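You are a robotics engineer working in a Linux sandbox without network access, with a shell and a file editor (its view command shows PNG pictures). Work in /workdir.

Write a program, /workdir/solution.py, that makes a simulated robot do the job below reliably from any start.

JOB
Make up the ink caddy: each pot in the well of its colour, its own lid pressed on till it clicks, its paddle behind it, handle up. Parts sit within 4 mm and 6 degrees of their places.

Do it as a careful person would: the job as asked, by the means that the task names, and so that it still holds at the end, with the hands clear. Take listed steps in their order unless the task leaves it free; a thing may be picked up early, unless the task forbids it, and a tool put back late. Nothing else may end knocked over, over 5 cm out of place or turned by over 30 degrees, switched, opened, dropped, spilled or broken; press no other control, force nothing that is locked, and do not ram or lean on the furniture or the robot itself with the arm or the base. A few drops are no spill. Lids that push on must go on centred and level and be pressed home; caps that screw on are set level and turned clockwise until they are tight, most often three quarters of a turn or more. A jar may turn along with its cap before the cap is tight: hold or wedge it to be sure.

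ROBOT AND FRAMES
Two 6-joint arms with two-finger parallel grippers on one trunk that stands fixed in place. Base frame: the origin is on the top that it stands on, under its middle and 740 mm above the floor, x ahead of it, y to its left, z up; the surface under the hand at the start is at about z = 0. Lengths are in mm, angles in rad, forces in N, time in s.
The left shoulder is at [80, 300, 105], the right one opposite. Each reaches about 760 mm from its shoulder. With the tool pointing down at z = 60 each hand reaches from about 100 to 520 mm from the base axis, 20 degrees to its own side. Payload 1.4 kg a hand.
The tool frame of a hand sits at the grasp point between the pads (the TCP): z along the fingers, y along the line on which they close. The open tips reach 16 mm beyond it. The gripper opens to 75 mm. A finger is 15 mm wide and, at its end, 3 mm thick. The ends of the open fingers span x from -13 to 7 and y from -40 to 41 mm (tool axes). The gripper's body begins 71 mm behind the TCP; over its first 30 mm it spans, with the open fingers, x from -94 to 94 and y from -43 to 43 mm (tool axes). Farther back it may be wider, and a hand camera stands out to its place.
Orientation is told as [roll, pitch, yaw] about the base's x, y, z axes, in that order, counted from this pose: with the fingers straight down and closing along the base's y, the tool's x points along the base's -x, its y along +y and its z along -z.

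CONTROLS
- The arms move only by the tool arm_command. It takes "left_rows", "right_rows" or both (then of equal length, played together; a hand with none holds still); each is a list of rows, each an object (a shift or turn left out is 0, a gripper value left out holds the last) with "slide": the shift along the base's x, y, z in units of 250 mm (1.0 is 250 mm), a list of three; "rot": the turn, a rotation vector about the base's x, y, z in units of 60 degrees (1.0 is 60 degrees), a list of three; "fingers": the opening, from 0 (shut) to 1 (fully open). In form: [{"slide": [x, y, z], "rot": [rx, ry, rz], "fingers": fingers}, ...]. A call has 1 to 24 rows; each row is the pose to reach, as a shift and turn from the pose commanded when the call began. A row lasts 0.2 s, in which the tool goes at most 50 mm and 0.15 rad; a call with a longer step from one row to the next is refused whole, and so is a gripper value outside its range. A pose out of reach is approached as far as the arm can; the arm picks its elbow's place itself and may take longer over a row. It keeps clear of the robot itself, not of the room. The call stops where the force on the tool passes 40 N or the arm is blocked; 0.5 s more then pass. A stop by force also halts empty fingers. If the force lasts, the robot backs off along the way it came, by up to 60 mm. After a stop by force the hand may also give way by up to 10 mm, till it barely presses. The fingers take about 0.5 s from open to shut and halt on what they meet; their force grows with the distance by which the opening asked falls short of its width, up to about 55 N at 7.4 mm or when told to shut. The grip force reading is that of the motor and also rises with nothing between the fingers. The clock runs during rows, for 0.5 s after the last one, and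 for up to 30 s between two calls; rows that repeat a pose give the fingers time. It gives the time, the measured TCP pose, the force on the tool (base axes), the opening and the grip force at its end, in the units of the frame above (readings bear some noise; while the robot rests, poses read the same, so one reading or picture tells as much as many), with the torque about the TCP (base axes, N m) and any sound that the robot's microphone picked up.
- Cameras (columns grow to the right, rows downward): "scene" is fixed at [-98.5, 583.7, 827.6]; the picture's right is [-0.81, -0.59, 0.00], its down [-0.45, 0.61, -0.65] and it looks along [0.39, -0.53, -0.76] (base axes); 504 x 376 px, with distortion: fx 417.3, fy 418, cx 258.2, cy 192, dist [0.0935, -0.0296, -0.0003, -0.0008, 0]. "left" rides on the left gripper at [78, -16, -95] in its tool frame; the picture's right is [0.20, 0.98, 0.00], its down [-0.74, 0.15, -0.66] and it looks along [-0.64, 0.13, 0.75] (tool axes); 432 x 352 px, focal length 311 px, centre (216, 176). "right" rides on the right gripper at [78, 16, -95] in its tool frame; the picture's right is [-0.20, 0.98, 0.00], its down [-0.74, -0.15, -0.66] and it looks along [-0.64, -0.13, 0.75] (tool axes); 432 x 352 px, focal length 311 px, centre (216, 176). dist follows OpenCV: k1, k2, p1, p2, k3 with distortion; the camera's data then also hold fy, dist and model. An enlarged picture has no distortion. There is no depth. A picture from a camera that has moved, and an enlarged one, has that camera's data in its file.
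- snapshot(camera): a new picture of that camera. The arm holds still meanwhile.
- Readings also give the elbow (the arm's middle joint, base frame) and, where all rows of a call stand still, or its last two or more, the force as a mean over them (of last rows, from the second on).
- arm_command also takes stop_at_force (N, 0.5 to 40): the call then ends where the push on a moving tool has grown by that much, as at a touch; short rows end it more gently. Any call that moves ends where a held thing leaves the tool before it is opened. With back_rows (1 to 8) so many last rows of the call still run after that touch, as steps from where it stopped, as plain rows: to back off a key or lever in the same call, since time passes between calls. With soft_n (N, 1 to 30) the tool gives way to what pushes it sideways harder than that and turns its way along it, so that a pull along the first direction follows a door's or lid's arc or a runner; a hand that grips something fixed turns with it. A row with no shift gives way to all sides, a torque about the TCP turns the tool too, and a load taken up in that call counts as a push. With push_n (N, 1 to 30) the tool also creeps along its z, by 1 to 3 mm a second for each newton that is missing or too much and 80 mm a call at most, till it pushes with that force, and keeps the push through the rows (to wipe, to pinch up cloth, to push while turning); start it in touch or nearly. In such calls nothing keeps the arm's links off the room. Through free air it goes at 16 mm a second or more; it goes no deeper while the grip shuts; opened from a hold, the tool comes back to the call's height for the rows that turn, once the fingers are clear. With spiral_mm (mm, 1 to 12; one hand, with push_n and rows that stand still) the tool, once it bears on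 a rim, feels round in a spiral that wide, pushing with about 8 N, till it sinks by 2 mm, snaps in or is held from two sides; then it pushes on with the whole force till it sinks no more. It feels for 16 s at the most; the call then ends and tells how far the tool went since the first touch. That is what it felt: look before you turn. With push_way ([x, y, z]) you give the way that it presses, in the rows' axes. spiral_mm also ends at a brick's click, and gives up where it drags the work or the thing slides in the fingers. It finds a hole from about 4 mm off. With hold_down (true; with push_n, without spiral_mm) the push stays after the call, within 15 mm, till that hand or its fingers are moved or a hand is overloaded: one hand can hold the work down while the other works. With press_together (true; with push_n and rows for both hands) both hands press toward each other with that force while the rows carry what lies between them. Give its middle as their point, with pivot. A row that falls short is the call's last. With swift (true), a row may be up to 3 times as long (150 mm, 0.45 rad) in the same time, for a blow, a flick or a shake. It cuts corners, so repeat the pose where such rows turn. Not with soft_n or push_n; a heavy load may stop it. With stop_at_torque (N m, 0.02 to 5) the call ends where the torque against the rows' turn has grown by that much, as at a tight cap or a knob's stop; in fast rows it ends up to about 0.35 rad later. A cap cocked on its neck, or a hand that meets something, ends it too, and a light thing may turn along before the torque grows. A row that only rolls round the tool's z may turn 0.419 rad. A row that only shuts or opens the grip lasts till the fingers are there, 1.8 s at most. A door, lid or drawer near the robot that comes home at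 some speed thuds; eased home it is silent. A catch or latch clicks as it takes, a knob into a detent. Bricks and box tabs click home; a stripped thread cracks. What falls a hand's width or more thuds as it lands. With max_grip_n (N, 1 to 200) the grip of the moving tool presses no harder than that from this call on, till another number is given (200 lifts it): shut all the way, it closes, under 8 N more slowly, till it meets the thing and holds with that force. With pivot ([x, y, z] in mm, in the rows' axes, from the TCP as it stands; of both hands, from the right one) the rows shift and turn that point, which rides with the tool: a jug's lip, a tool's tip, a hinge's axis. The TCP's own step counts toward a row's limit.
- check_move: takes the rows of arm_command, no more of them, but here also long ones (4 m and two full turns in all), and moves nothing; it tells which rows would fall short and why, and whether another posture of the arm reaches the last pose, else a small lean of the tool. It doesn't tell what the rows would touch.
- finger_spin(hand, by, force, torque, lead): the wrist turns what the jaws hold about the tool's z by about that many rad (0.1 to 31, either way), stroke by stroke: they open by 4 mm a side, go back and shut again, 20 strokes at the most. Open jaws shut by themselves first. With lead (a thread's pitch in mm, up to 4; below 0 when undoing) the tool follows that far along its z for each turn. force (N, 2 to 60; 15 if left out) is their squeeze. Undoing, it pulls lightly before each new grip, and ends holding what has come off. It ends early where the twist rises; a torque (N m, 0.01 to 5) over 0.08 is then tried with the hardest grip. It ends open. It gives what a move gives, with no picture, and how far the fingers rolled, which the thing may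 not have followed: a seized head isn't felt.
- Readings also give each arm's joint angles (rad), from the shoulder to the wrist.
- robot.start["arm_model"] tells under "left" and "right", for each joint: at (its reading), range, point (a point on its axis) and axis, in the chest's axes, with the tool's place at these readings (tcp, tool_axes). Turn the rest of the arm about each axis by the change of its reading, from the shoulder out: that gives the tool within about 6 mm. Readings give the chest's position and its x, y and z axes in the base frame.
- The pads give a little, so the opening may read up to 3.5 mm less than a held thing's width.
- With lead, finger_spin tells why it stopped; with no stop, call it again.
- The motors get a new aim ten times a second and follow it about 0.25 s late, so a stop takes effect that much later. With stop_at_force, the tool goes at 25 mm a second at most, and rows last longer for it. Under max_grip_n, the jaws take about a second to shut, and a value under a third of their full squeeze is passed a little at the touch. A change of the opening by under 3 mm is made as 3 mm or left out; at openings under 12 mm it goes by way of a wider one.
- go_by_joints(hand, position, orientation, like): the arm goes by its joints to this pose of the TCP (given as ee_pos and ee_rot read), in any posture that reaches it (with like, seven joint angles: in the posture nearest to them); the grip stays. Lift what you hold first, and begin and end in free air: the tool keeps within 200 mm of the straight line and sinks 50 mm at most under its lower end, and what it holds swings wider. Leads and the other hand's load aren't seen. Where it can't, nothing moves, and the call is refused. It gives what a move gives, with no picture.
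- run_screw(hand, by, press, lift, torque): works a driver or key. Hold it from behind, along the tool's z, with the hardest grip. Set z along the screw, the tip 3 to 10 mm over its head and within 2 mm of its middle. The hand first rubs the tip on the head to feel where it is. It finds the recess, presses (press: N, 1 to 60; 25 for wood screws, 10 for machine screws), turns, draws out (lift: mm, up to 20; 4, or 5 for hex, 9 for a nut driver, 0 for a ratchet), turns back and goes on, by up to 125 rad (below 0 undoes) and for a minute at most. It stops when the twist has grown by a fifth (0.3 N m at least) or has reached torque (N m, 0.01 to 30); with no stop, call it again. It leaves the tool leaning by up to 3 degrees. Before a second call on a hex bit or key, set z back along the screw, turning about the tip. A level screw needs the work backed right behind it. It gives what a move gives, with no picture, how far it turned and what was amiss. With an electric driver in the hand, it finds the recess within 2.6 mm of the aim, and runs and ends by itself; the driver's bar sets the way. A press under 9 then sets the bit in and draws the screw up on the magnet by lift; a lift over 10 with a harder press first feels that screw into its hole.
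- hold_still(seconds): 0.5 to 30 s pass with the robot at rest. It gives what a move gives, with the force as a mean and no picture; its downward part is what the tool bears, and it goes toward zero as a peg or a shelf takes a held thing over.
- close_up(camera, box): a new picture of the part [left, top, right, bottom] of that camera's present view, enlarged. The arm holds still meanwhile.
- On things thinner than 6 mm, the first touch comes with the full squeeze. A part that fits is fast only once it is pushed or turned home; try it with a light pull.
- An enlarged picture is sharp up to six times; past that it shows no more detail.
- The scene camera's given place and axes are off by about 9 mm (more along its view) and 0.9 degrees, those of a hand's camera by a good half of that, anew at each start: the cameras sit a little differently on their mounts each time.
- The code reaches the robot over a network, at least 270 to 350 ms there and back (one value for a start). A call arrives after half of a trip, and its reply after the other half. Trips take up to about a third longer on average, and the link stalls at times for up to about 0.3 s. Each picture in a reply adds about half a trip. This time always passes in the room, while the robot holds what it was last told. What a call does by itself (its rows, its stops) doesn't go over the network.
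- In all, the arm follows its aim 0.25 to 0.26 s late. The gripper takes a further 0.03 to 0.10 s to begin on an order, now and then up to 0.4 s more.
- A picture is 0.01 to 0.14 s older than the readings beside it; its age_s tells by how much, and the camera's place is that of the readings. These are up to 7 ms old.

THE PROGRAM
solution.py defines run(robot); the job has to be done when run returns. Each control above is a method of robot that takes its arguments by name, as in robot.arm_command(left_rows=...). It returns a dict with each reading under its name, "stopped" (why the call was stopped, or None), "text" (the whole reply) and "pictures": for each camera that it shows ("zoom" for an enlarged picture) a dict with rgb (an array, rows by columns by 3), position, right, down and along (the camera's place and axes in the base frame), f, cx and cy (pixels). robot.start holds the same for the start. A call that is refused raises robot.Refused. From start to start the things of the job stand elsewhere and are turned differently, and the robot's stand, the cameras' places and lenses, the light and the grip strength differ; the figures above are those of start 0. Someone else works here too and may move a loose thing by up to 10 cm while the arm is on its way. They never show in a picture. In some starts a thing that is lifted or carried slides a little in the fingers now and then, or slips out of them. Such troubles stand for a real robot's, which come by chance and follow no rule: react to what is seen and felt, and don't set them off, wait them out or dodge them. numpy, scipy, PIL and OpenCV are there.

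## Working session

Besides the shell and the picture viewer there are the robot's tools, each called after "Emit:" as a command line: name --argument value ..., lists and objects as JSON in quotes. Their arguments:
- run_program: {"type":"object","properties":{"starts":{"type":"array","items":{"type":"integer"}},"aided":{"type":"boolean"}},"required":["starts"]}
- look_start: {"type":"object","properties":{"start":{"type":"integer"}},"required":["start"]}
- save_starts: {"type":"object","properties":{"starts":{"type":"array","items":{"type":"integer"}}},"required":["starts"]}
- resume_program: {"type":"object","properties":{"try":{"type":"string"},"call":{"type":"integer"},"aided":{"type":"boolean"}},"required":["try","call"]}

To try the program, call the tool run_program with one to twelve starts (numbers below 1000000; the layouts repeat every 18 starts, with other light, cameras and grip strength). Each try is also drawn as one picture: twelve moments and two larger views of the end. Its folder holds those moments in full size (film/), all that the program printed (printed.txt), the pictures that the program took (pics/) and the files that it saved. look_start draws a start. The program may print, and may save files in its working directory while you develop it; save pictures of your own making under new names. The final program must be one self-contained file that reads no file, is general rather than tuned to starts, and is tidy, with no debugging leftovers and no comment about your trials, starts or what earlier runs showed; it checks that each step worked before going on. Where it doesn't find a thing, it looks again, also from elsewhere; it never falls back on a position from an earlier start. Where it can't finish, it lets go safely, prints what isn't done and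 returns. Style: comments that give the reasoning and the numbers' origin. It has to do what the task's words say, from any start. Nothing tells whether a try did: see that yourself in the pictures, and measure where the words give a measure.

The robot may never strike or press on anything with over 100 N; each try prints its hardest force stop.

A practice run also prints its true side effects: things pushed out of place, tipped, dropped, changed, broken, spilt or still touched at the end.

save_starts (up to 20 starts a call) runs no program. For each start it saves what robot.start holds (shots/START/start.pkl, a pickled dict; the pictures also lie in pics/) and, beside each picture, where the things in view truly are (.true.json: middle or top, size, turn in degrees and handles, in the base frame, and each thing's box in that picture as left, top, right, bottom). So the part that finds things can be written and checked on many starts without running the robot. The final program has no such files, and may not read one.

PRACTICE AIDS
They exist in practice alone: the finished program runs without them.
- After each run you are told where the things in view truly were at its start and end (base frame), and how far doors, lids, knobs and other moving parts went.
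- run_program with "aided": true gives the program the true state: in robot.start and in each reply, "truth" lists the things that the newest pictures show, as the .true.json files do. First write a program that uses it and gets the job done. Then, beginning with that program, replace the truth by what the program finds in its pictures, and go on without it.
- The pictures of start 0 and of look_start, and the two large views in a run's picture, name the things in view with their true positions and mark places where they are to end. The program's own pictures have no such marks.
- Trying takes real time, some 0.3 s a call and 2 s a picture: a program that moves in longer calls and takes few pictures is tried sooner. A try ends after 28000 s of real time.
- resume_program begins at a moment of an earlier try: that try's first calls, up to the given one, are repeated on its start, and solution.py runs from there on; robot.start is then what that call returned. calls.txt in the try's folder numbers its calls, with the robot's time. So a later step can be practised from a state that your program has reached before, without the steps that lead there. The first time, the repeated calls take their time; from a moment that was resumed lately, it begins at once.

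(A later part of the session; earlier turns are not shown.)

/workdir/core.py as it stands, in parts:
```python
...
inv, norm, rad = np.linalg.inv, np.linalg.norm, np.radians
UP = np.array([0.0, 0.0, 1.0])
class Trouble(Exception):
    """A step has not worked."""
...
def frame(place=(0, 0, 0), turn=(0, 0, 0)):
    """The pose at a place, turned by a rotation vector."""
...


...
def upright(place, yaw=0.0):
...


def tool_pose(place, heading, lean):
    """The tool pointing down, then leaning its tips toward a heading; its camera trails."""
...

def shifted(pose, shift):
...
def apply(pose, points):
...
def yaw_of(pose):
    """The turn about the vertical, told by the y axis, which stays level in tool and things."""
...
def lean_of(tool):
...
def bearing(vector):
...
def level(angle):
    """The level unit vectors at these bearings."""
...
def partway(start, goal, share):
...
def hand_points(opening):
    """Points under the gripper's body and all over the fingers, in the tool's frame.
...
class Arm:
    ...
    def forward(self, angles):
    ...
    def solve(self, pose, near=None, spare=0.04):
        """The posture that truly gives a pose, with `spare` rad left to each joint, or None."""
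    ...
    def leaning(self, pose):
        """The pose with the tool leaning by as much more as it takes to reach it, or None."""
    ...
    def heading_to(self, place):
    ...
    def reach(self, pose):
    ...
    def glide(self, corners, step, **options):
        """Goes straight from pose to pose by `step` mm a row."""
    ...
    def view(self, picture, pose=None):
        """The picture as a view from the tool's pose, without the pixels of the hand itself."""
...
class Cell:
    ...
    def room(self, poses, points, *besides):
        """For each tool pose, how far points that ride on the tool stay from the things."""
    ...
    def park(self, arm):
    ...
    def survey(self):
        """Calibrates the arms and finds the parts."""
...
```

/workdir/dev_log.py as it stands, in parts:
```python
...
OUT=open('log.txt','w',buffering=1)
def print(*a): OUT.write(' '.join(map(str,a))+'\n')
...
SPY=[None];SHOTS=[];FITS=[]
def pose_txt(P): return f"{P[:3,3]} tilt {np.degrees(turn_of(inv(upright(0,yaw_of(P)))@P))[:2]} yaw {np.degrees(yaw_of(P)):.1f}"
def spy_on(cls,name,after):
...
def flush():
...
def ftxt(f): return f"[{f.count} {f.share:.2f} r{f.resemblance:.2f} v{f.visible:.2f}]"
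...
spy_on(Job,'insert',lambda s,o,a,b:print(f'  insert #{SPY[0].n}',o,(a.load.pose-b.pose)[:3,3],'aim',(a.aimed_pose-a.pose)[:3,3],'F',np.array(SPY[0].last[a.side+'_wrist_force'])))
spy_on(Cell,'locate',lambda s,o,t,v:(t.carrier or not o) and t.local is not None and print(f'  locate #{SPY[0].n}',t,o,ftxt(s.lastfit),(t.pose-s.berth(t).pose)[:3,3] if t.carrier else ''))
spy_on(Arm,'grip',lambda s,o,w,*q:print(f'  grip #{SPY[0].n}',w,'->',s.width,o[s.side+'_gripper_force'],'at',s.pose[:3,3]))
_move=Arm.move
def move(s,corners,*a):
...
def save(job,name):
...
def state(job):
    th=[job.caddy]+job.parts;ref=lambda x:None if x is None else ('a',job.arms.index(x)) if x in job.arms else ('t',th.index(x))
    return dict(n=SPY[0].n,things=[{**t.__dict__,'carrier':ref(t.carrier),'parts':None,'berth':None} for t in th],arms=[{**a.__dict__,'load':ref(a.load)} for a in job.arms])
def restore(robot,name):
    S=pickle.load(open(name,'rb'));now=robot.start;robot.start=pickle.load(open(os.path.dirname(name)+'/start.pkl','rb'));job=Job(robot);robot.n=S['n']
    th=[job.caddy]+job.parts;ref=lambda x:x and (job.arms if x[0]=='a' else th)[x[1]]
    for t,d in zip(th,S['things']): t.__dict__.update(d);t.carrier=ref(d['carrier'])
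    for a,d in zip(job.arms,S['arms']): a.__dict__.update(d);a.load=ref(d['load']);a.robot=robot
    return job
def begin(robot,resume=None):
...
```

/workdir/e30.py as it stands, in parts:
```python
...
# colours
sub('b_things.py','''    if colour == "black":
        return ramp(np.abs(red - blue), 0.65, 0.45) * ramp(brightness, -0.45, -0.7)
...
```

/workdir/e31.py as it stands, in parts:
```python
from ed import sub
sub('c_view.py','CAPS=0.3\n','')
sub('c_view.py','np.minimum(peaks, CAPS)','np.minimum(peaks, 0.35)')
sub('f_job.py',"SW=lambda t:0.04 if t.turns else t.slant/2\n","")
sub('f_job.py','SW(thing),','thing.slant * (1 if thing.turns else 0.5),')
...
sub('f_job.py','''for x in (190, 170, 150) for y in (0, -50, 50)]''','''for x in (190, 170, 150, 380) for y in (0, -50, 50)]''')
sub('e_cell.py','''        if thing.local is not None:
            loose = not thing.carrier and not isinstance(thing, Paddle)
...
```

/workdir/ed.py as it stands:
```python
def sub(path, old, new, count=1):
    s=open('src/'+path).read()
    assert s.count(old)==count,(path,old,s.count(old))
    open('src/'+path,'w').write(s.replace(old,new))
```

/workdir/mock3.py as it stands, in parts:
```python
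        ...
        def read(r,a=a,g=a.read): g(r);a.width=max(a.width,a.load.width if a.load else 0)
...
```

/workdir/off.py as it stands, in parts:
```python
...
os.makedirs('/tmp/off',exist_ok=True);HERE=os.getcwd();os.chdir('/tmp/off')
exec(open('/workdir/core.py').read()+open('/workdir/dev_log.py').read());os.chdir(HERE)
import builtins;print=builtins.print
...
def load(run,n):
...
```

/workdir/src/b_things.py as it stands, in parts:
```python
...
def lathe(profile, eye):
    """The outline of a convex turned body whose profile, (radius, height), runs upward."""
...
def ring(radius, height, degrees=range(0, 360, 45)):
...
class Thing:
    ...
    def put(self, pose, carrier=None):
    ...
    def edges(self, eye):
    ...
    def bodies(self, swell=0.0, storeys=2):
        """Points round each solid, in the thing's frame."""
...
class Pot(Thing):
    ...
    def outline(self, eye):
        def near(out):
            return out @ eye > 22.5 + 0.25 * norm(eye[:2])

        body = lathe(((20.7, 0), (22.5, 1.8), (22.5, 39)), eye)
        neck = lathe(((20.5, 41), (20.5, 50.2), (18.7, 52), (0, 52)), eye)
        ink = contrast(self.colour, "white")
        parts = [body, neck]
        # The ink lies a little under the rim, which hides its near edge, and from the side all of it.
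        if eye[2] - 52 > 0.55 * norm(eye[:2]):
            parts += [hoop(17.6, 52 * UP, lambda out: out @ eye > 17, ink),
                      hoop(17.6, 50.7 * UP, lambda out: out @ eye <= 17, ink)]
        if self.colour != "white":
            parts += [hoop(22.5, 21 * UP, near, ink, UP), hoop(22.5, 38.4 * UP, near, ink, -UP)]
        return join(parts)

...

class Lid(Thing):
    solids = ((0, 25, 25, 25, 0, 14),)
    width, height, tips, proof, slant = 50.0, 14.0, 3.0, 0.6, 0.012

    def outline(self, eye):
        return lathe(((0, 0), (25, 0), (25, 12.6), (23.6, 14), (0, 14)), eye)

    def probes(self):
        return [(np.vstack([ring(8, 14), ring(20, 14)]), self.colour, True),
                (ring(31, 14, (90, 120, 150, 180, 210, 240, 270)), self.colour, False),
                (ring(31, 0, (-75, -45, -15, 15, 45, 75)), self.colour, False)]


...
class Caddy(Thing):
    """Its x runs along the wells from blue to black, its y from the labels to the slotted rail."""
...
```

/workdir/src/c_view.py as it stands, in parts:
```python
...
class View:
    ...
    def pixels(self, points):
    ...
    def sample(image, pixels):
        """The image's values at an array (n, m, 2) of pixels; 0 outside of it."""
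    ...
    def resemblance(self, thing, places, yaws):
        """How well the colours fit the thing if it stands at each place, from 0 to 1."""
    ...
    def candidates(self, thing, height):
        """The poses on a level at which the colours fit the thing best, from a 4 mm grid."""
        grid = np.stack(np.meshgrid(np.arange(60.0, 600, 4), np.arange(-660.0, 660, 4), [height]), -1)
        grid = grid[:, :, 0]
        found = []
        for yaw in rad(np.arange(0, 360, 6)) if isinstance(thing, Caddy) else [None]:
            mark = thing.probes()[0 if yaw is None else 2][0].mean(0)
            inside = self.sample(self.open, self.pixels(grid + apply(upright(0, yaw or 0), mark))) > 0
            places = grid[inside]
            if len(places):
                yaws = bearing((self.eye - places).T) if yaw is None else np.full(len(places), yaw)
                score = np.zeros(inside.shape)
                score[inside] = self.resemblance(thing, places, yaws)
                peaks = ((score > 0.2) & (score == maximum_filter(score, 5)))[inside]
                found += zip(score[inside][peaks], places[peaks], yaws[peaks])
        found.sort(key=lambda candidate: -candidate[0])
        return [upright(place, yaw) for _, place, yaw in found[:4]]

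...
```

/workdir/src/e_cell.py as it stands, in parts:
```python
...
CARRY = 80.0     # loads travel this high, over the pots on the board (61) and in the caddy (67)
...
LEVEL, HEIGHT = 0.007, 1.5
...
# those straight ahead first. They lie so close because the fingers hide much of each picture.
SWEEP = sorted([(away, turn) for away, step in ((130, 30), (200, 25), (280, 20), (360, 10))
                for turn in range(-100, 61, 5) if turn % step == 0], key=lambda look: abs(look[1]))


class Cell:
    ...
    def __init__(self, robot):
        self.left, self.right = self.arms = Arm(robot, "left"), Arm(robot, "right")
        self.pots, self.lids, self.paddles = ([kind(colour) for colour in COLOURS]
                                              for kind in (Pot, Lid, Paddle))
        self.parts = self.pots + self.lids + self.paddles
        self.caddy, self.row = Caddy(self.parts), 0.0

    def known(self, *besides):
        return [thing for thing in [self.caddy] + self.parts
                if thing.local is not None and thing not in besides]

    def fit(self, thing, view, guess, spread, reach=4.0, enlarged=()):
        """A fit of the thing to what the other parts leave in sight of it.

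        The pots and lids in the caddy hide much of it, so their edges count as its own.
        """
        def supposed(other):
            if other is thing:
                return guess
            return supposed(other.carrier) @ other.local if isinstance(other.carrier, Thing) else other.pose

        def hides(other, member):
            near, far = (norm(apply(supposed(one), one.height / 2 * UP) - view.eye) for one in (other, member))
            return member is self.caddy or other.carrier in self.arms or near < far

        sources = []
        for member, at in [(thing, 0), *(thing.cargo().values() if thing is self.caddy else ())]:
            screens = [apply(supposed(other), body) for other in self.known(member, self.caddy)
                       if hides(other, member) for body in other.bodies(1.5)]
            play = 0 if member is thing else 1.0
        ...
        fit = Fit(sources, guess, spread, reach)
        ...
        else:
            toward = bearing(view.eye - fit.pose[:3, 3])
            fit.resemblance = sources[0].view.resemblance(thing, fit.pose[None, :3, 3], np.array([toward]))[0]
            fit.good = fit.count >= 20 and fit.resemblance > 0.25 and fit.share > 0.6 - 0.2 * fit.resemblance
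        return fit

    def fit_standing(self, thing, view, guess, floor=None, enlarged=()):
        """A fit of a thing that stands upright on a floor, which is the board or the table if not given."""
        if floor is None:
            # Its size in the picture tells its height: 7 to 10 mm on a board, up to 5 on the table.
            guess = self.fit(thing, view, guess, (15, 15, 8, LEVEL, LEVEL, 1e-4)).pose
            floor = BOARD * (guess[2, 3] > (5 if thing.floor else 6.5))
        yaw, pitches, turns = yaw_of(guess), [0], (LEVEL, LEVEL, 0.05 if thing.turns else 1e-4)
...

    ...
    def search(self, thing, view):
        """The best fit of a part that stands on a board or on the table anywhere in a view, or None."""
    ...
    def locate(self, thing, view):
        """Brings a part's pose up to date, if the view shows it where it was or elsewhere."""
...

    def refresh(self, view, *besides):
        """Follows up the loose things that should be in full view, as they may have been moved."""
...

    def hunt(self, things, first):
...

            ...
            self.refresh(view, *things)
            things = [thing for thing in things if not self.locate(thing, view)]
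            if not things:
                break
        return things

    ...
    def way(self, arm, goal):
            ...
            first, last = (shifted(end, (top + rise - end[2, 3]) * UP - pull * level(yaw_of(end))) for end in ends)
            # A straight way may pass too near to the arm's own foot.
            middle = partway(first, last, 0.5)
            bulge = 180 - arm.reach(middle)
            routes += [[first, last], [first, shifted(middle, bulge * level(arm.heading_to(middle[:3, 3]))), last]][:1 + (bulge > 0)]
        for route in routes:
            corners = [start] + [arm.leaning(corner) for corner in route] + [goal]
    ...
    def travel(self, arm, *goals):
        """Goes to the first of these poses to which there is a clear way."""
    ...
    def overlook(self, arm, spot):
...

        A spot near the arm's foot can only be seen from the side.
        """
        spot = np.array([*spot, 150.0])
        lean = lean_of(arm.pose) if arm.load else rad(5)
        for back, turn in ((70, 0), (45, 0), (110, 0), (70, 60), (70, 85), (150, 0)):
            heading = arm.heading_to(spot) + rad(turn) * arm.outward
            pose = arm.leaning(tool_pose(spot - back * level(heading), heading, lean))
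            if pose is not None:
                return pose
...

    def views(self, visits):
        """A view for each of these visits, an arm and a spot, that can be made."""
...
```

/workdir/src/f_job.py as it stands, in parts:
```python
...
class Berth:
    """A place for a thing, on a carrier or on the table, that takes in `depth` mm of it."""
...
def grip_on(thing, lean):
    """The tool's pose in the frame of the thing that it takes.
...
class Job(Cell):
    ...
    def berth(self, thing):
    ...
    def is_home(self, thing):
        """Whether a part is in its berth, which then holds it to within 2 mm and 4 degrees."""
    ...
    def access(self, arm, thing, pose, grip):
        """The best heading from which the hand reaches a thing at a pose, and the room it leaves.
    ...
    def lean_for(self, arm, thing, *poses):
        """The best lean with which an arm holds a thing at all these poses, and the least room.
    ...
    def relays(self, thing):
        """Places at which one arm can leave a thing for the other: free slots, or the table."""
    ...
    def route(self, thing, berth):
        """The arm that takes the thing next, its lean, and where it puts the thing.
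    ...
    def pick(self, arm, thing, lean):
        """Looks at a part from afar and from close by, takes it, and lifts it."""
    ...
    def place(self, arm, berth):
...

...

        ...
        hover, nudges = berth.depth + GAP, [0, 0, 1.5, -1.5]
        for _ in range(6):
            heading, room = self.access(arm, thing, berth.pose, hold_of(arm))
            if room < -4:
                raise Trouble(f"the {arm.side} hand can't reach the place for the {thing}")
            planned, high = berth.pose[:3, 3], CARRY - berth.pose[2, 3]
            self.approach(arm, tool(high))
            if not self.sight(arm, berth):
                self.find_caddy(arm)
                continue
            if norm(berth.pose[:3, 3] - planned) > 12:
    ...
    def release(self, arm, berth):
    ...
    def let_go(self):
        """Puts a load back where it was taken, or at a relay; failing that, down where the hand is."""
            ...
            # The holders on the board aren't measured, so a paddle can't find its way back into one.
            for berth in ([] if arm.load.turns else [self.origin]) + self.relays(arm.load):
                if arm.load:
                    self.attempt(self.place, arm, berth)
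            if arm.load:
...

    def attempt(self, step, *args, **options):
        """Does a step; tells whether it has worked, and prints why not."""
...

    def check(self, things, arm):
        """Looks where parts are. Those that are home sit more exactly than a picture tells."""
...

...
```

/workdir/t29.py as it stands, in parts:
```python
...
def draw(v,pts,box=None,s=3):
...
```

View /workdir/pics/m.png

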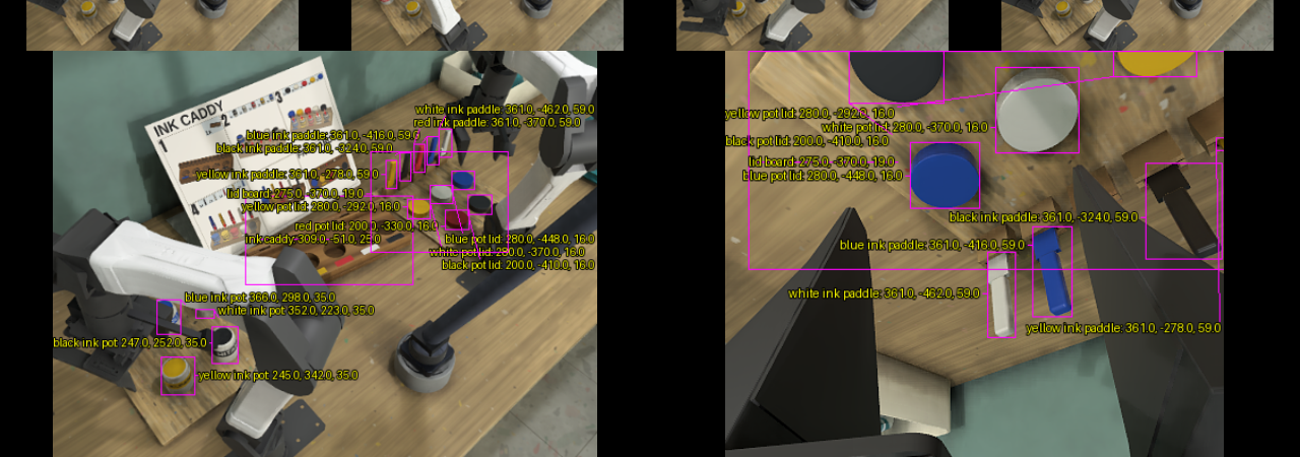

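```bash
cd /workdir && grep -B2 "isn't seen" runs/030_*/log.txt | cut -c15-150; sed -n '/blue paddle #477/,/insert/p;/black paddle #707/,/insert/p' runs/030_start41/log.txt | grep -v caddy | cut -c1-130 | sed 's/  */ /g'
```

```text
15/log.txt-== black pot #56 left 10 RELAY [150.   0.   0.]
15/log.txt-  locate #59 black pot False [22 0.15 r0.00 v1.00] 
15/log.txt:the black pot isn't seen where it was

40/log.txt-== white pot #187 left 10 direct [404.4  62.6  14.1]
40/log.txt-  locate #189 white pot False [16 0.43 r0.39 v0.67] 
40/log.txt:the white pot isn't seen where it was

40/log.txt-  locate #314 white paddle False [2 0.04 r0.26 v0.72] 
40/log.txt-  locate #314 white lid False [6 0.24 r0.22 v0.46] 
40/log.txt:the white lid isn't seen where it was

40/log.txt-  caddy True [307 0.81 r1.00 v0.46] [383.1  -0.1   0.4] tilt [-0.1  0.1] yaw 84.4
40/log.txt-  locate #520 black paddle False [41 0.71 r0.11 v1.00] [ -10.8 -125.9    0.5]
40/log.txt:the black paddle isn't seen where it was
== blue paddle #477 left 18 direct [390.9 142.6 14.4]
 locate #480 blue paddle True [51 0.88 r1.00 v1.00] [ 8.7 -126.6 -0.5]
 locate #482 blue paddle True [44 0.76 r1.00 v1.00] [ 9.1 -126.6 -0.1]
 grip #484 0.0 -> 13.8 6.9 at [393.5 17.3 88.2]
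 grip #486 0.0 -> 13.1 52.1 at [393.9 16.5 133. ]
 free #487 [1.] row -3.1 ['[397.2 16.9 58.9] tilt [0.1 0. ] yaw 3.5']
 load #491 [99 0.77 r0.63 v0.84] in hand [20.5 0.1 76.6] [344.1 140.8 76.1] tilt [ 0.3 -1.3] yaw 4.3
 miss [-44.6 -4.4 64.8] 
 settle #497 [-0.8 -0. -1.1]
 load #499 [117 0.91 r0.68 v0.84] in hand [20.6 0.1 76.6] [387.8 145.1 56.1] tilt [-0.1 -1.2] yaw 3.7
 miss [ 2.4 -0.9 42.2] 
 settle #500 [ 0.1 -0.2 -0.1]
 load #502 [110 0.86 r0.66 v0.84] in hand [20.7 0.1 76.6] [385.5 145.7 59.8] tilt [-0.3 -1.3] yaw 3.7
 miss [-1.4 1.1 47.7] 
 settle #506 [-0.1 0.1 0.5]
 load #508 [116 0.91 r0.67 v0.84] in hand [20.7 0.1 76.5] [386.7 144.7 58.7] tilt [-0. -1.4] yaw 3.7
 miss [ 1.4 -1.6 44.7] 
 settle #509 [-0. 0.4 0.3]
 load #511 [107 0.84 r0.66 v0.84] in hand [20.7 0.1 76.6] [385.4 146.7 60.2] tilt [ 0.1 -1.1] yaw 3.7
 miss [-1.4 2.1 47.8] 
 load #515 [93 0.73 r0.54 v0.84] in hand [20.6 0.1 76.6] [339.8 139.9 82.2] tilt [-0.5 -1.3] yaw 3.7
 miss [-48.2 -4.3 71. ] 
 settle #521 [ 1.6 0.4 -0.8]
 load #523 [112 0.88 r0.67 v0.84] in hand [20.7 0.1 76.6] [389.5 144.5 56.4] tilt [-0. -1.3] yaw 3.5
 miss [ 3.6 -1.3 42.6] 
 settle #525 [-0.4 0.3 0.6]
 load #527 [115 0.90 r0.66 v0.84] in hand [20.6 0.1 76.6] [385.5 146.1 60.3] tilt [ 0.1 -1.3] yaw 3.6
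 miss [-1.7 1.3 48.4] 
 settle #531 [-0.5 0.3 -0.3]
 load #533 [118 0.92 r0.63 v0.84] in hand [20.6 0.1 76.5] [386.8 145.1 57.6] tilt [ 0.3 -1.3] yaw 3.3
 miss [-0. 0.5 45.1] 
 insert #535 True [ 0.8 0.5 -1.5] aim [-0.8 -0.3 -1.3] F [ 1.7 -2. 5.3]
== black paddle #707 right 10 direct [ 406.8 -111.1 14. ]
 settle #712 [-0.3 0.7 -0.6]
 grip #715 0.0 -> 13.8 10.4 at [ 408.3 -279.3 81.4]
 grip #717 0.0 -> 13.1 52.6 at [ 408.5 -279.9 114.8]
 free #718 [1.] row -2.6 ['[ 410.1 -280.2 41.7] tilt [-0.1 -0.6] yaw -2.7']
 load #722 [107 0.90 r0.56 v0.78] in hand [10.6 0.2 77.2] [ 361.4 -113.5 72.6] tilt [ 0.4 -2.1] yaw 3.7
 miss [-44.6 -2.1 59.2] 
 settle #727 [ 0.3 -0.3 -0.5]
 load #729 [105 0.88 r0.52 v0.78] in hand [10.1 0.1 76.4] [ 406.7 -111.8 59.8] tilt [-0.3 -3.3] yaw 4.0
 miss [ 0.4 1.2 46.4] 
 settle #734 [ 0.1 1.6 -0.2]
 load #736 [107 0.90 r0.58 v0.78] in hand [ 9.3 -0. 75.7] [ 407. -111.5 60. ] tilt [-0.3 -3.3] yaw 4.1
 miss [ 0.5 1.2 46.7] 
 settle #741 [-0.6 -0.1 -1.1]
 load #743 [102 0.82 r0.70 v0.82] in hand [12.4 0.2 81.2] [ 403.5 -112.9 52.3] tilt [0.4 2.4] yaw 4.3
 miss [-2.9 -0.1 39. ] 
 load #747 [102 0.86 r0.59 v0.78] in hand [ 9.2 -0.1 75.7] [ 363.6 -114.9 86. ] tilt [-0.4 -2.3] yaw 3.7
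 miss [-42.8 -3. 72.4] 
 settle #753 [0.2 0.5 3.5]
 load #755 [110 0.92 r0.53 v0.78] in hand [10. -0.1 76.3] [ 405.9 -111.3 62.5] tilt [ 0.1 -1.7] yaw 3.6
 miss [-0.6 1.8 48.9] 
 settle #760 [ 0.9 -0.7 -1.5]
 load #762 [102 0.86 r0.53 v0.78] in hand [ 9.4 -0.2 75.8] [ 408. -113.9 58.6] tilt [-0. -2.1] yaw 4.3
 miss [ 1.7 -1. 45.2] 
 settle #767 [-0.4 -0.1 0.3]
 load #769 [104 0.87 r0.55 v0.78] in hand [ 9.2 -0.2 75.6] [ 406.1 -112.9 60. ] tilt [ 0.1 -2.4] yaw 3.9
 miss [-0.6 0. 46.4] 
 insert #771 True [ 1.6 -0.2 -3.8] aim [-1.8 0.3 0.4] F [6.3 3.9 4.4]
```

```bash
cd /workdir && python3 mont.py pics/m.png 3 0.62 runs/030_start15/ov/059.jpg runs/030_start40/ov/189.jpg runs/030_start40/ov/314.jpg runs/030_start40/ov/520.jpg runs/030_start40/ov/232.jpg runs/030_start40/ov/234.jpg; sed -n '/white lid #309/,/white lid #316/p' runs/030_start40/log.txt | cut -c1-160; sed -n '/black pot #56/,/==.*r/p' runs/030_start15/log.txt | head -8| cut -c1-160; grep hunt runs/030_start15/log.txt | head -1
```

```text
== white lid #309 right 30 RELAY [190.   0.   0.]
  locate #314 yellow lid False [10 0.30 r0.44 v0.61] 
  locate #314 white paddle False [2 0.04 r0.26 v0.72] 
  locate #314 white lid False [6 0.24 r0.22 v0.46] 
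the white lid isn't seen where it was
  locate #316 black lid False [6 0.11 r0.30 v1.00] 
hunt # 316 missing [] ['white lid [ 325.8 -327.1    9.2] 9']
== white lid #316 right 10 RELAY [190.   0.   0.]
== black pot #56 left 10 RELAY [150.   0.   0.]
  locate #59 black pot False [22 0.15 r0.00 v1.00] 
the black pot isn't seen where it was
  locate #61 black pot False [16 0.17 r0.04 v1.00] 
  locate #63 black pot False [34 0.28 r0.12 v0.79] 
  locate #65 black pot False [21 0.23 r0.03 v1.00] 
  locate #67 black pot False [26 0.21 r0.17 v0.79] 
  locate #69 black pot False [30 0.33 r0.26 v0.59] 
hunt # 25 missing [] ['blue pot [417.6 308.4   7.1] 9', 'yellow pot [294.1 341.4   8.6] 9', 'red pot [395.9 381.3   8.5] 9', 'white pot [408.7 233.    7.7] 9', 'black pot [302.2 252.    7.1] 9']
```

View /workdir/pics/m.png

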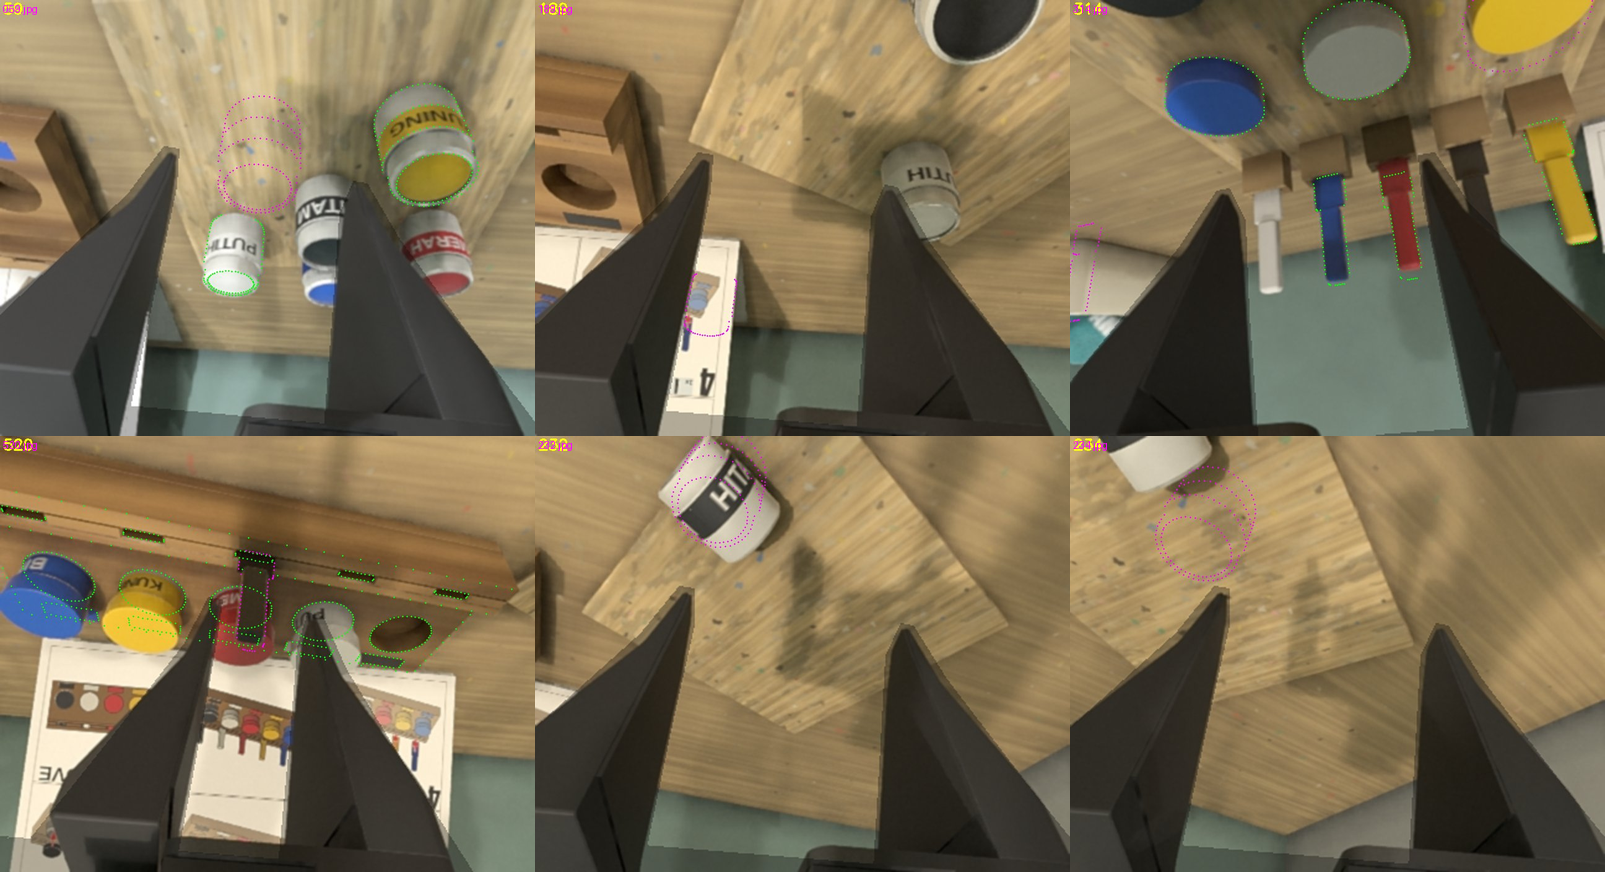

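```bash
cd /workdir && cat > e32.py <<'E'
from ed import sub
sub('b_things.py','''class Lid(Thing):''','''class Toppled(Thing):
    """A pot that lies on its side after a fall, with its mouth toward x."""

    solids = ((0, 26, 22.5, 2, 0, 45),)
    width, height, tips, proof, turns = 45.0, 45.0, 13.0, 0.25, True
    POT = frame((-26, 0, 22.5), (0, np.pi / 2, 0))   # the frame of the pot itself

    def __str__(self):
        return f"toppled {self.colour} pot"

    def outline(self, eye):
        points, along, inward, change = Pot(self.colour).outline(apply(inv(self.POT), eye))
        return [apply(self.POT, points), along @ self.POT[:3, :3].T, inward @ self.POT[:3, :3].T, change]

    def probes(self):
        def bands(*heights):
            return apply(self.POT, np.vstack([ring(22, z, (130, 160, 200, 230)) for z in heights]))

        flanks = np.array(list(itertools.product((-15, 0, 15), (-36, 36), [22.5])))
        return [(bands(8, 16), "white", True), (bands(44, 48), "white", True),
                (bands(24, 36), self.colour, True), (flanks, "white", False)]


class Lid(Thing):''')
sub('c_view.py','''        for yaw in rad(np.arange(0, 360, 6)) if isinstance(thing, Caddy) else [None]:
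''','''        for yaw in rad(np.arange(0, 360, 6)) if isinstance(thing, (Caddy, Toppled)) else [None]:
''')
sub('e_cell.py','''SWEEP = sorted([(away, turn) for away, step in ((130, 30), (200, 25), (280, 20), (360, 10))
                for turn in range(-100, 61, 5) if turn % step == 0], key=lambda look: abs(look[1]))
''','''SWEEP = sorted([(away, turn) for away, step in ((130, 40), (200, 25), (280, 20), (360, 10))
                for turn in range(-80, 81, 5) if turn % step == 0], key=lambda look: abs(look[1]))
BOUNDS = (110, -530), (450, 530)   # the corners of the free table; walls may stand close beyond
''')
sub('e_cell.py','''        self.caddy, self.row = Caddy(self.parts), 0.0
''','''        self.caddy, self.row = Caddy(self.parts), 0.0
        self.toppled = {pot: Toppled(pot.colour) for pot in self.pots}
''')
sub('e_cell.py','''        return [thing for thing in [self.caddy] + self.parts
''','''        return [thing for thing in (self.caddy, *self.parts, *self.toppled.values())
''')
sub('e_cell.py','''            toward = bearing(view.eye - fit.pose[:3, 3])
            fit.resemblance = sources[0].view.resemblance(thing, fit.pose[None, :3, 3], np.array([toward]))[0]
            fit.good = fit.count >= 20 and fit.resemblance > 0.25 and fit.share > 0.6 - 0.2 * fit.resemblance
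''','''            yaw = yaw_of(fit.pose) if isinstance(thing, Toppled) else bearing(view.eye - fit.pose[:3, 3])
            fit.resemblance = sources[0].view.resemblance(thing, fit.pose[None, :3, 3], np.array([yaw]))[0]
            # Shade and glare spoil the colours; the edges must then fit all the better.
            needed = np.interp(fit.resemblance, (0, 0.1, 0.25, 1), (0.9, 0.7, 0.55, 0.4))
            fit.good = fit.count >= 20 and fit.share > needed
''')
sub('e_cell.py','''        if floor is None:
            # Its size in the picture tells its height: 7 to 10 mm on a board, up to 5 on the table.
            guess = self.fit(thing, view, guess, (15, 15, 8, LEVEL, LEVEL, 1e-4)).pose
''','''        if isinstance(thing, Toppled):
            # Its colours tell its turn but roughly, and only its neck tells the mouth from the foot.
            guess = max((self.fit(thing, view, guess @ upright(0, turn), (15, 15, 8, LEVEL, LEVEL, 0.3), 7)
                         for turn in rad((0, 20, -20, 180, 200, 160))), key=lambda fit: fit.count).pose
        if floor is None:
            # Its size in the picture tells its height: 7 to 10 mm on a board, up to 5 on the table.
            guess = self.fit(thing, view, guess, (15, 15, 8, LEVEL, LEVEL, 1e-4)).pose
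''')
sub('e_cell.py','''            things = [thing for thing in things if not self.locate(thing, view)]
''','''            things = [thing for thing in things
                      if not self.locate(thing, view) and not self.locate_toppled(thing, view)]
''')
sub('e_cell.py','''    def refresh(self''','''    def locate_toppled(self, thing, view):
        """Whether a view shows that a pot, which has stood upright, now lies on its side."""
        if thing not in self.toppled or thing.local is None:
            return False
        stood, thing.carrier, thing.local = (thing.carrier, thing.local), None, None
        if not self.locate(self.toppled[thing], view):
            thing.carrier, thing.local = stood
        return thing.local is None

    def refresh(self''')
sub('e_cell.py','''            # A straight way may pass too near to the arm's own foot.
            middle = partway(first, last, 0.5)
            bulge = 180 - arm.reach(middle)
            routes += [[first, last], [first, shifted(middle, bulge * level(arm.heading_to(middle[:3, 3]))), last]][:1 + (bulge > 0)]
''','''            routes.append([first, last])
            # A straight way may pass too near to the arm's own foot.
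            middle = partway(first, last, 0.5)
            if arm.reach(middle) < 180:
                heading = np.mean([arm.heading_to(end[:3, 3]) for end in ends])
                middle[:2, 3] = (arm.base + max(180, np.mean([*map(arm.reach, ends)])) * level(heading))[:2]
                routes.append([first, middle, last])
''')
sub('e_cell.py','''        A spot near the arm's foot can only be seen from the side.
        """
        spot = np.array([*spot, 150.0])
        lean = lean_of(arm.pose) if arm.load else rad(5)
        for back, turn in ((70, 0), (45, 0), (110, 0), (70, 60), (70, 85), (150, 0)):
            heading = arm.heading_to(spot) + rad(turn) * arm.outward
            pose = arm.leaning(tool_pose(spot - back * level(heading), heading, lean))
''','''        Near the arm's foot the hand can't stand back from the spot, so it leans back instead.
        """
        spot = np.array([*np.clip(spot, *BOUNDS), 150.0])
        heading = arm.heading_to(spot)
        for back, lean in ((70, 5), (45, 5), (110, 5), (150, 5), (20, -5), (0, -5), (-30, -5)):
            lean = lean_of(arm.pose) if arm.load else rad(lean)
            pose = arm.leaning(tool_pose(spot - back * level(heading), heading, lean))
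''')
sub('f_job.py','''    def check(self, things, arm):''','''    def stand_up(self, arm, pot):
        """Takes a toppled pot to a free spot and tips it up there, or first lays it there to suit.

        The hand clears the table from 20 degrees of lean back to 48 forward. That leaves the pot
        22 degrees from upright, and from up to 38 it rights itself. Its mouth has to point ahead.
        """
        lying, spots = self.toppled[pot], self.relays(self.toppled[pot])
        ahead = level(yaw_of(lying.pose)) @ level(arm.heading_to(lying.pose[:3, 3])) > 0
        tipping = ahead and self.access(arm, lying, lying.pose, grip_on(lying, rad(-20)))[1] > 2
        lean = rad(-20) if tipping else self.lean_for(arm, lying, lying.pose)[0]
        if lean is None or not spots:
            raise Trouble(f"the {arm.side} hand can't get at the {lying}")
        self.pick(arm, lying, lean)
        spot = min((spot.pose[:3, 3] for spot in spots), key=lambda spot: abs(norm(spot - arm.base) - 300))
        # The wrist turns by up to 118 degrees; 105 bring a mouth that points back round to ahead.
        heading = arm.heading_to(spot) + (0 if ahead else rad(105) * arm.outward)
        goal = tool_pose(spot, heading, rad(48) if tipping else lean)
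        goal[2, 3] -= apply(goal @ lying.local, lying.bodies()[0])[:, 2].min()
        self.travel(arm, shifted(goal, CARRY * UP))
        arm.move([shifted(goal, 10 * UP)], 10)
        arm.glide([goal], 3)
        self.release(arm, Berth(None, spot, 0.0))

    def check(self, things, arm):''')
sub('f_job.py','''        for _ in range(6):
            if thing.local is None or self.is_home(thing):
                return
            arm, lean, stop = self.route(thing, self.berth(thing))
            if not self.attempt(self.carry, thing, arm, lean, stop):
                self.setbacks[thing, arm, lean] += 1
                self.let_go()
            self.check([thing], arm)
''','''        for _ in range(8):
            lying = self.toppled.get(thing)
            if lying in self.known():
                arm = min(self.arms, key=lambda arm: arm.reach(lying.pose))
                self.attempt(self.stand_up, arm, thing)
                self.let_go()
                thing.put(lying.pose)
                thing.floor, lying.local = lying.floor, None
            elif thing.local is None or self.is_home(thing):
                return
            else:
                arm, lean, stop = self.route(thing, self.berth(thing))
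                if not self.attempt(self.carry, thing, arm, lean, stop):
                    self.setbacks[thing, arm, lean] += 1
                    self.let_go()
            self.check([thing], arm)
''')
sub('f_job.py','''            for berth in ([] if arm.load.turns else [self.origin]) + self.relays(arm.load):
                if arm.load:
''','''            for berth in ([] if arm.load.turns else [self.origin]) + self.relays(arm.load):
                if arm.load in self.parts:
''')
E
python3 e32.py && python3 - <<'E'
s=open('/workdir/dev_log.py').read()
s=s.replace("th=[job.caddy]+job.parts;ref=lambda x:None","th=[job.caddy]+job.parts+list(job.toppled.values());ref=lambda x:None").replace("th=[job.caddy]+job.parts;ref=lambda x:x and","th=[job.caddy]+job.parts+list(job.toppled.values());ref=lambda x:x and")
s=s.replace("(t.pose-s.berth(t).pose)[:3,3] if t.carrier else ''))","(t.pose-s.berth(t).pose)[:3,3] if t.carrier else ''))\nspy_on(Cell,'locate',lambda s,o,t,v:o and isinstance(t,Toppled) and print(f'  toppled #{SPY[0].n}',t,pose_txt(t.pose),t.floor,ftxt(s.lastfit)))")
s=s.replace("CAP=900","CAP=1200")
open('/workdir/dev_log.py','w').write(s)
s=open('/workdir/off.py').read().replace("th=[job.caddy]+job.parts;","th=[job.caddy]+job.parts+list(job.toppled.values());");open('/workdir/off.py','w').write(s)
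E
python3 build.py dev_log.py dev6.py && cat > t41.py <<'E'
from t29 import *
import time
ims=[]
for n in views('030_start40'):
    if not 232<=n<=300: continue
    job,arm,v=load('030_start40',n);job.pots[4].local=None;th=job.toppled[job.pots[4]];t0=time.time()
    c=v.pixels(apply(upright((232,284,9)),np.vstack(th.bodies())));vis=v.sample(v.open,c[None]).mean()
    if vis<.3: continue
    f=job.search(th,v);print(n,round(vis,2),f and (ftxt(f),pose_txt(f.pose),f.floor),round(time.time()-t0,1),[(p[:2,3],round(np.degrees(yaw_of(p)))) for p in v.candidates(th,9.)])
    f=f or job.fit_standing(th,v,upright((232,284,9),-1));print('    ',ftxt(f),pose_txt(f.pose))
    ims.append(draw(v,apply(f.pose,th.edges(apply(inv(f.pose),v.eye))[0]),s=2)[:330,100:764])
if len(ims)%2: ims.append(0*ims[0])
Image.fromarray(np.vstack([np.hstack(ims[i:i+2]) for i in range(0,len(ims),2)])).save('pics/m.png')
E
python3 t41.py
```

```text
1724 lines
232 0.88 ('[59 0.71 r0.59 v0.94]', '[232.5 285.2   8.4] tilt [0.  0.2] yaw -117.3', np.float64(9.0)) 2.0 [(array([228., 288.]), -114), (array([228., 288.]), -108), (array([228., 288.]), -120), (array([224., 280.]), 66)]
     [59 0.71 r0.59 v0.94] [232.5 285.2   8.4] tilt [0.  0.2] yaw -117.3
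236 1.0 ('[83 0.91 r0.69 v1.00]', '[235.7 284.    8.3] tilt [-0.   0.4] yaw -117.4', np.float64(9.0)) 1.8 [(array([228., 280.]), 72), (array([224., 280.]), 66), (array([228., 288.]), -114), (array([232., 288.]), -120)]
     [83 0.91 r0.69 v1.00] [235.7 284.    8.3] tilt [-0.   0.4] yaw -117.4
238 0.5 None 1.4 []
     [5 0.10 r0.02 v0.58] [236.  282.6   8.9] tilt [0. 0.] yaw -41.7
240 1.0 ('[75 0.85 r0.68 v1.00]', '[234.  284.7   7.7] tilt [0.  0.4] yaw -117.3', np.float64(9.0)) 2.0 [(array([224., 280.]), 66), (array([228., 288.]), -114), (array([228., 288.]), -108), (array([228., 288.]), -120)]
     [75 0.85 r0.68 v1.00] [234.  284.7   7.7] tilt [0.  0.4] yaw -117.3
242 0.5 None 1.2 []
     [14 0.29 r0.02 v0.59] [237.  283.9   9.2] tilt [-0. -0.] yaw -46.3
250 0.5 None 1.5 [(array([228., 280.]), 60), (array([232., 288.]), -120), (array([232., 284.]), -114), (array([232., 288.]), -114)]
     [14 0.30 r0.05 v0.57] [227.9 286.    9.1] tilt [-0. -0.] yaw -26.7
258 1.0 ('[85 0.94 r0.71 v1.00]', '[236.3 283.8   9. ] tilt [-0.   0.2] yaw -117.5', np.float64(9.0)) 2.1 [(array([228., 280.]), 72), (array([232., 288.]), -108), (array([228., 280.]), 66), (array([232., 288.]), -114)]
     [85 0.94 r0.71 v1.00] [236.3 283.8   9. ] tilt [-0.   0.2] yaw -117.5
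260 0.62 None 2.0 [(array([228., 288.]), -114), (array([224., 280.]), 66), (array([224., 288.]), -120), (array([224., 280.]), 72)]
     [13 0.25 r0.02 v0.57] [232.6 283.1   8.9] tilt [ 0. -0.] yaw 125.4
274 0.5 ('[66 0.94 r0.29 v0.74]', '[237.5 282.6   9. ] tilt [-0.  0.] yaw -117.3', np.float64(9.0)) 1.8 [(array([232., 276.]), 60), (array([232., 284.]), -108), (array([232., 284.]), -114), (array([228., 288.]), -102)]
     [66 0.94 r0.29 v0.74] [237.5 282.6   9. ] tilt [-0.  0.] yaw -117.3
```

View /workdir/pics/m.png

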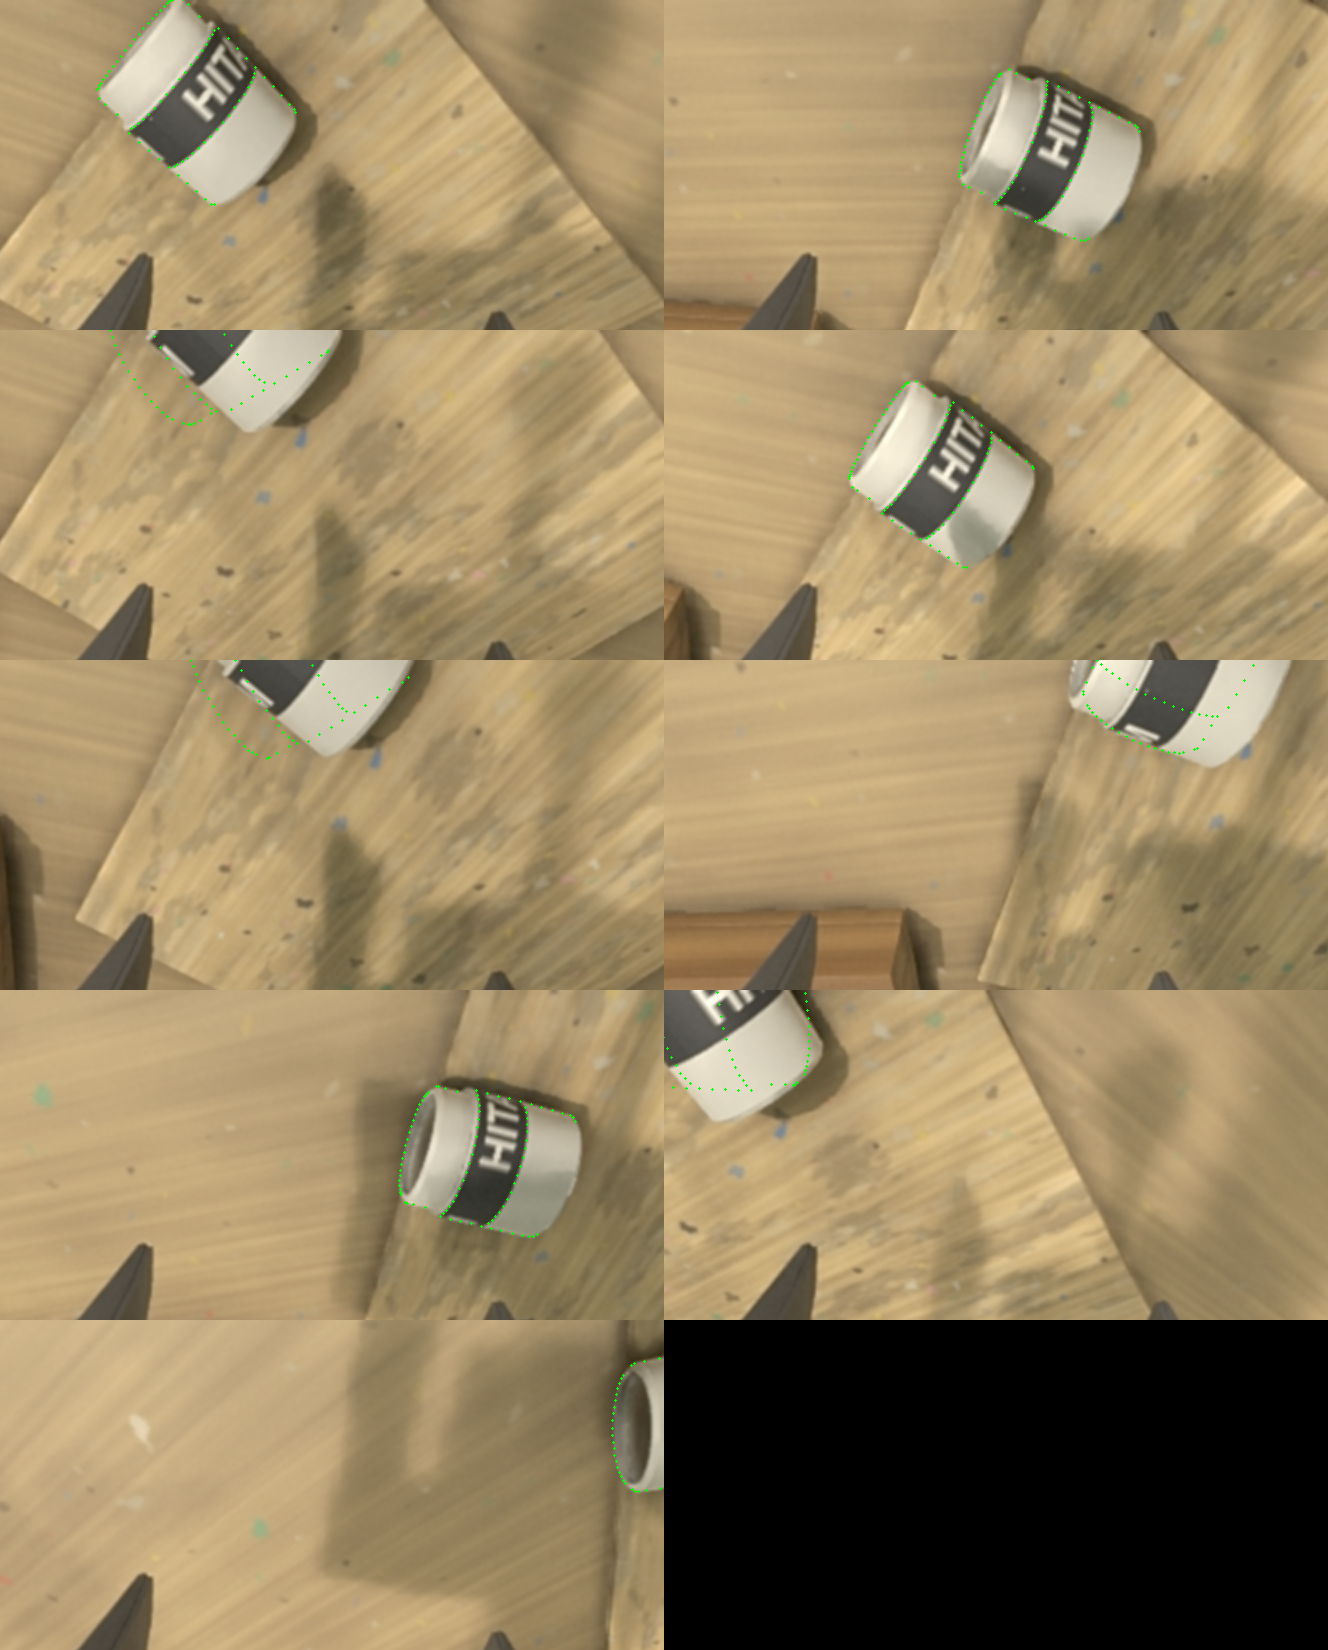

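```bash
cd /workdir && python3 - <<'E'
from ed import sub
sub('b_things.py','lathe(((20.7, 0), (22.5, 1.8), (22.5, 39)), eye)','lathe(((0, 0), (20.7, 0), (22.5, 1.8), (22.5, 39)), eye)')
E
cat > dev7.py <<'E'
spy_on(Job,'stand_up',lambda s,o,a,p:print(f'  stood #{SPY[0].n}',p,a.side,'lean',np.degrees(lean_of(a.pose)).round()))
def run(robot):
    job=begin(robot);arm=job.left
    try:
        job.survey();rng=np.random.default_rng(int(abs(robot.start['left_ee_pos'][0])*10))
        for pot in sorted(job.pots,key=lambda p:arm.reach(p.pose)):
            for _ in range(50):
                ahead=rng.random()<.5;l0,l1=(rad(30),rad(-22)) if ahead else (0,rad(50))
                spot=pot.pose[:3,3]*(1,1,0) if rng.random()<.6 else np.array([rng.uniform(170,220),rng.uniform(-30,120),0])
                g=tool_pose(spot,arm.heading_to(spot)+rng.uniform(-1.5,1.5),l1);pot2=g@inv(grip_on(pot,l0))
                g[2,3]+=(9 if spot[1]>150 else 0)+8-apply(pot2,pot.bodies()[0])[:,2].min()
                if arm.solve(g) is not None and arm.solve(shifted(g,70*UP)) is not None and job.room([g],hand_points(60),pot)[0]>12 and job.access(arm,pot,pot.pose,grip_on(pot,l0))[1]>2: break
            else: print('no topple',pot);continue
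            print('## topple',pot,'ahead',ahead,spot,np.degrees(yaw_of(g)).round())
            def topple():
                job.pick(arm,pot,l0);job.travel(arm,shifted(g,70*UP));arm.move([g],8);job.release(arm,Berth(None,spot,0.))
            job.attempt(topple);job.let_go();job.check([pot],arm)
            job.attempt(job.bring,pot);print('## home',job.is_home(pot),SPY[0].n)
        job.park(arm)
    except BaseException: traceback.print_exc(file=OUT)
    print('END',SPY[0].n);flush()
E
python3 build.py dev_log.py dev7.py
```

```text
1737 lines
```

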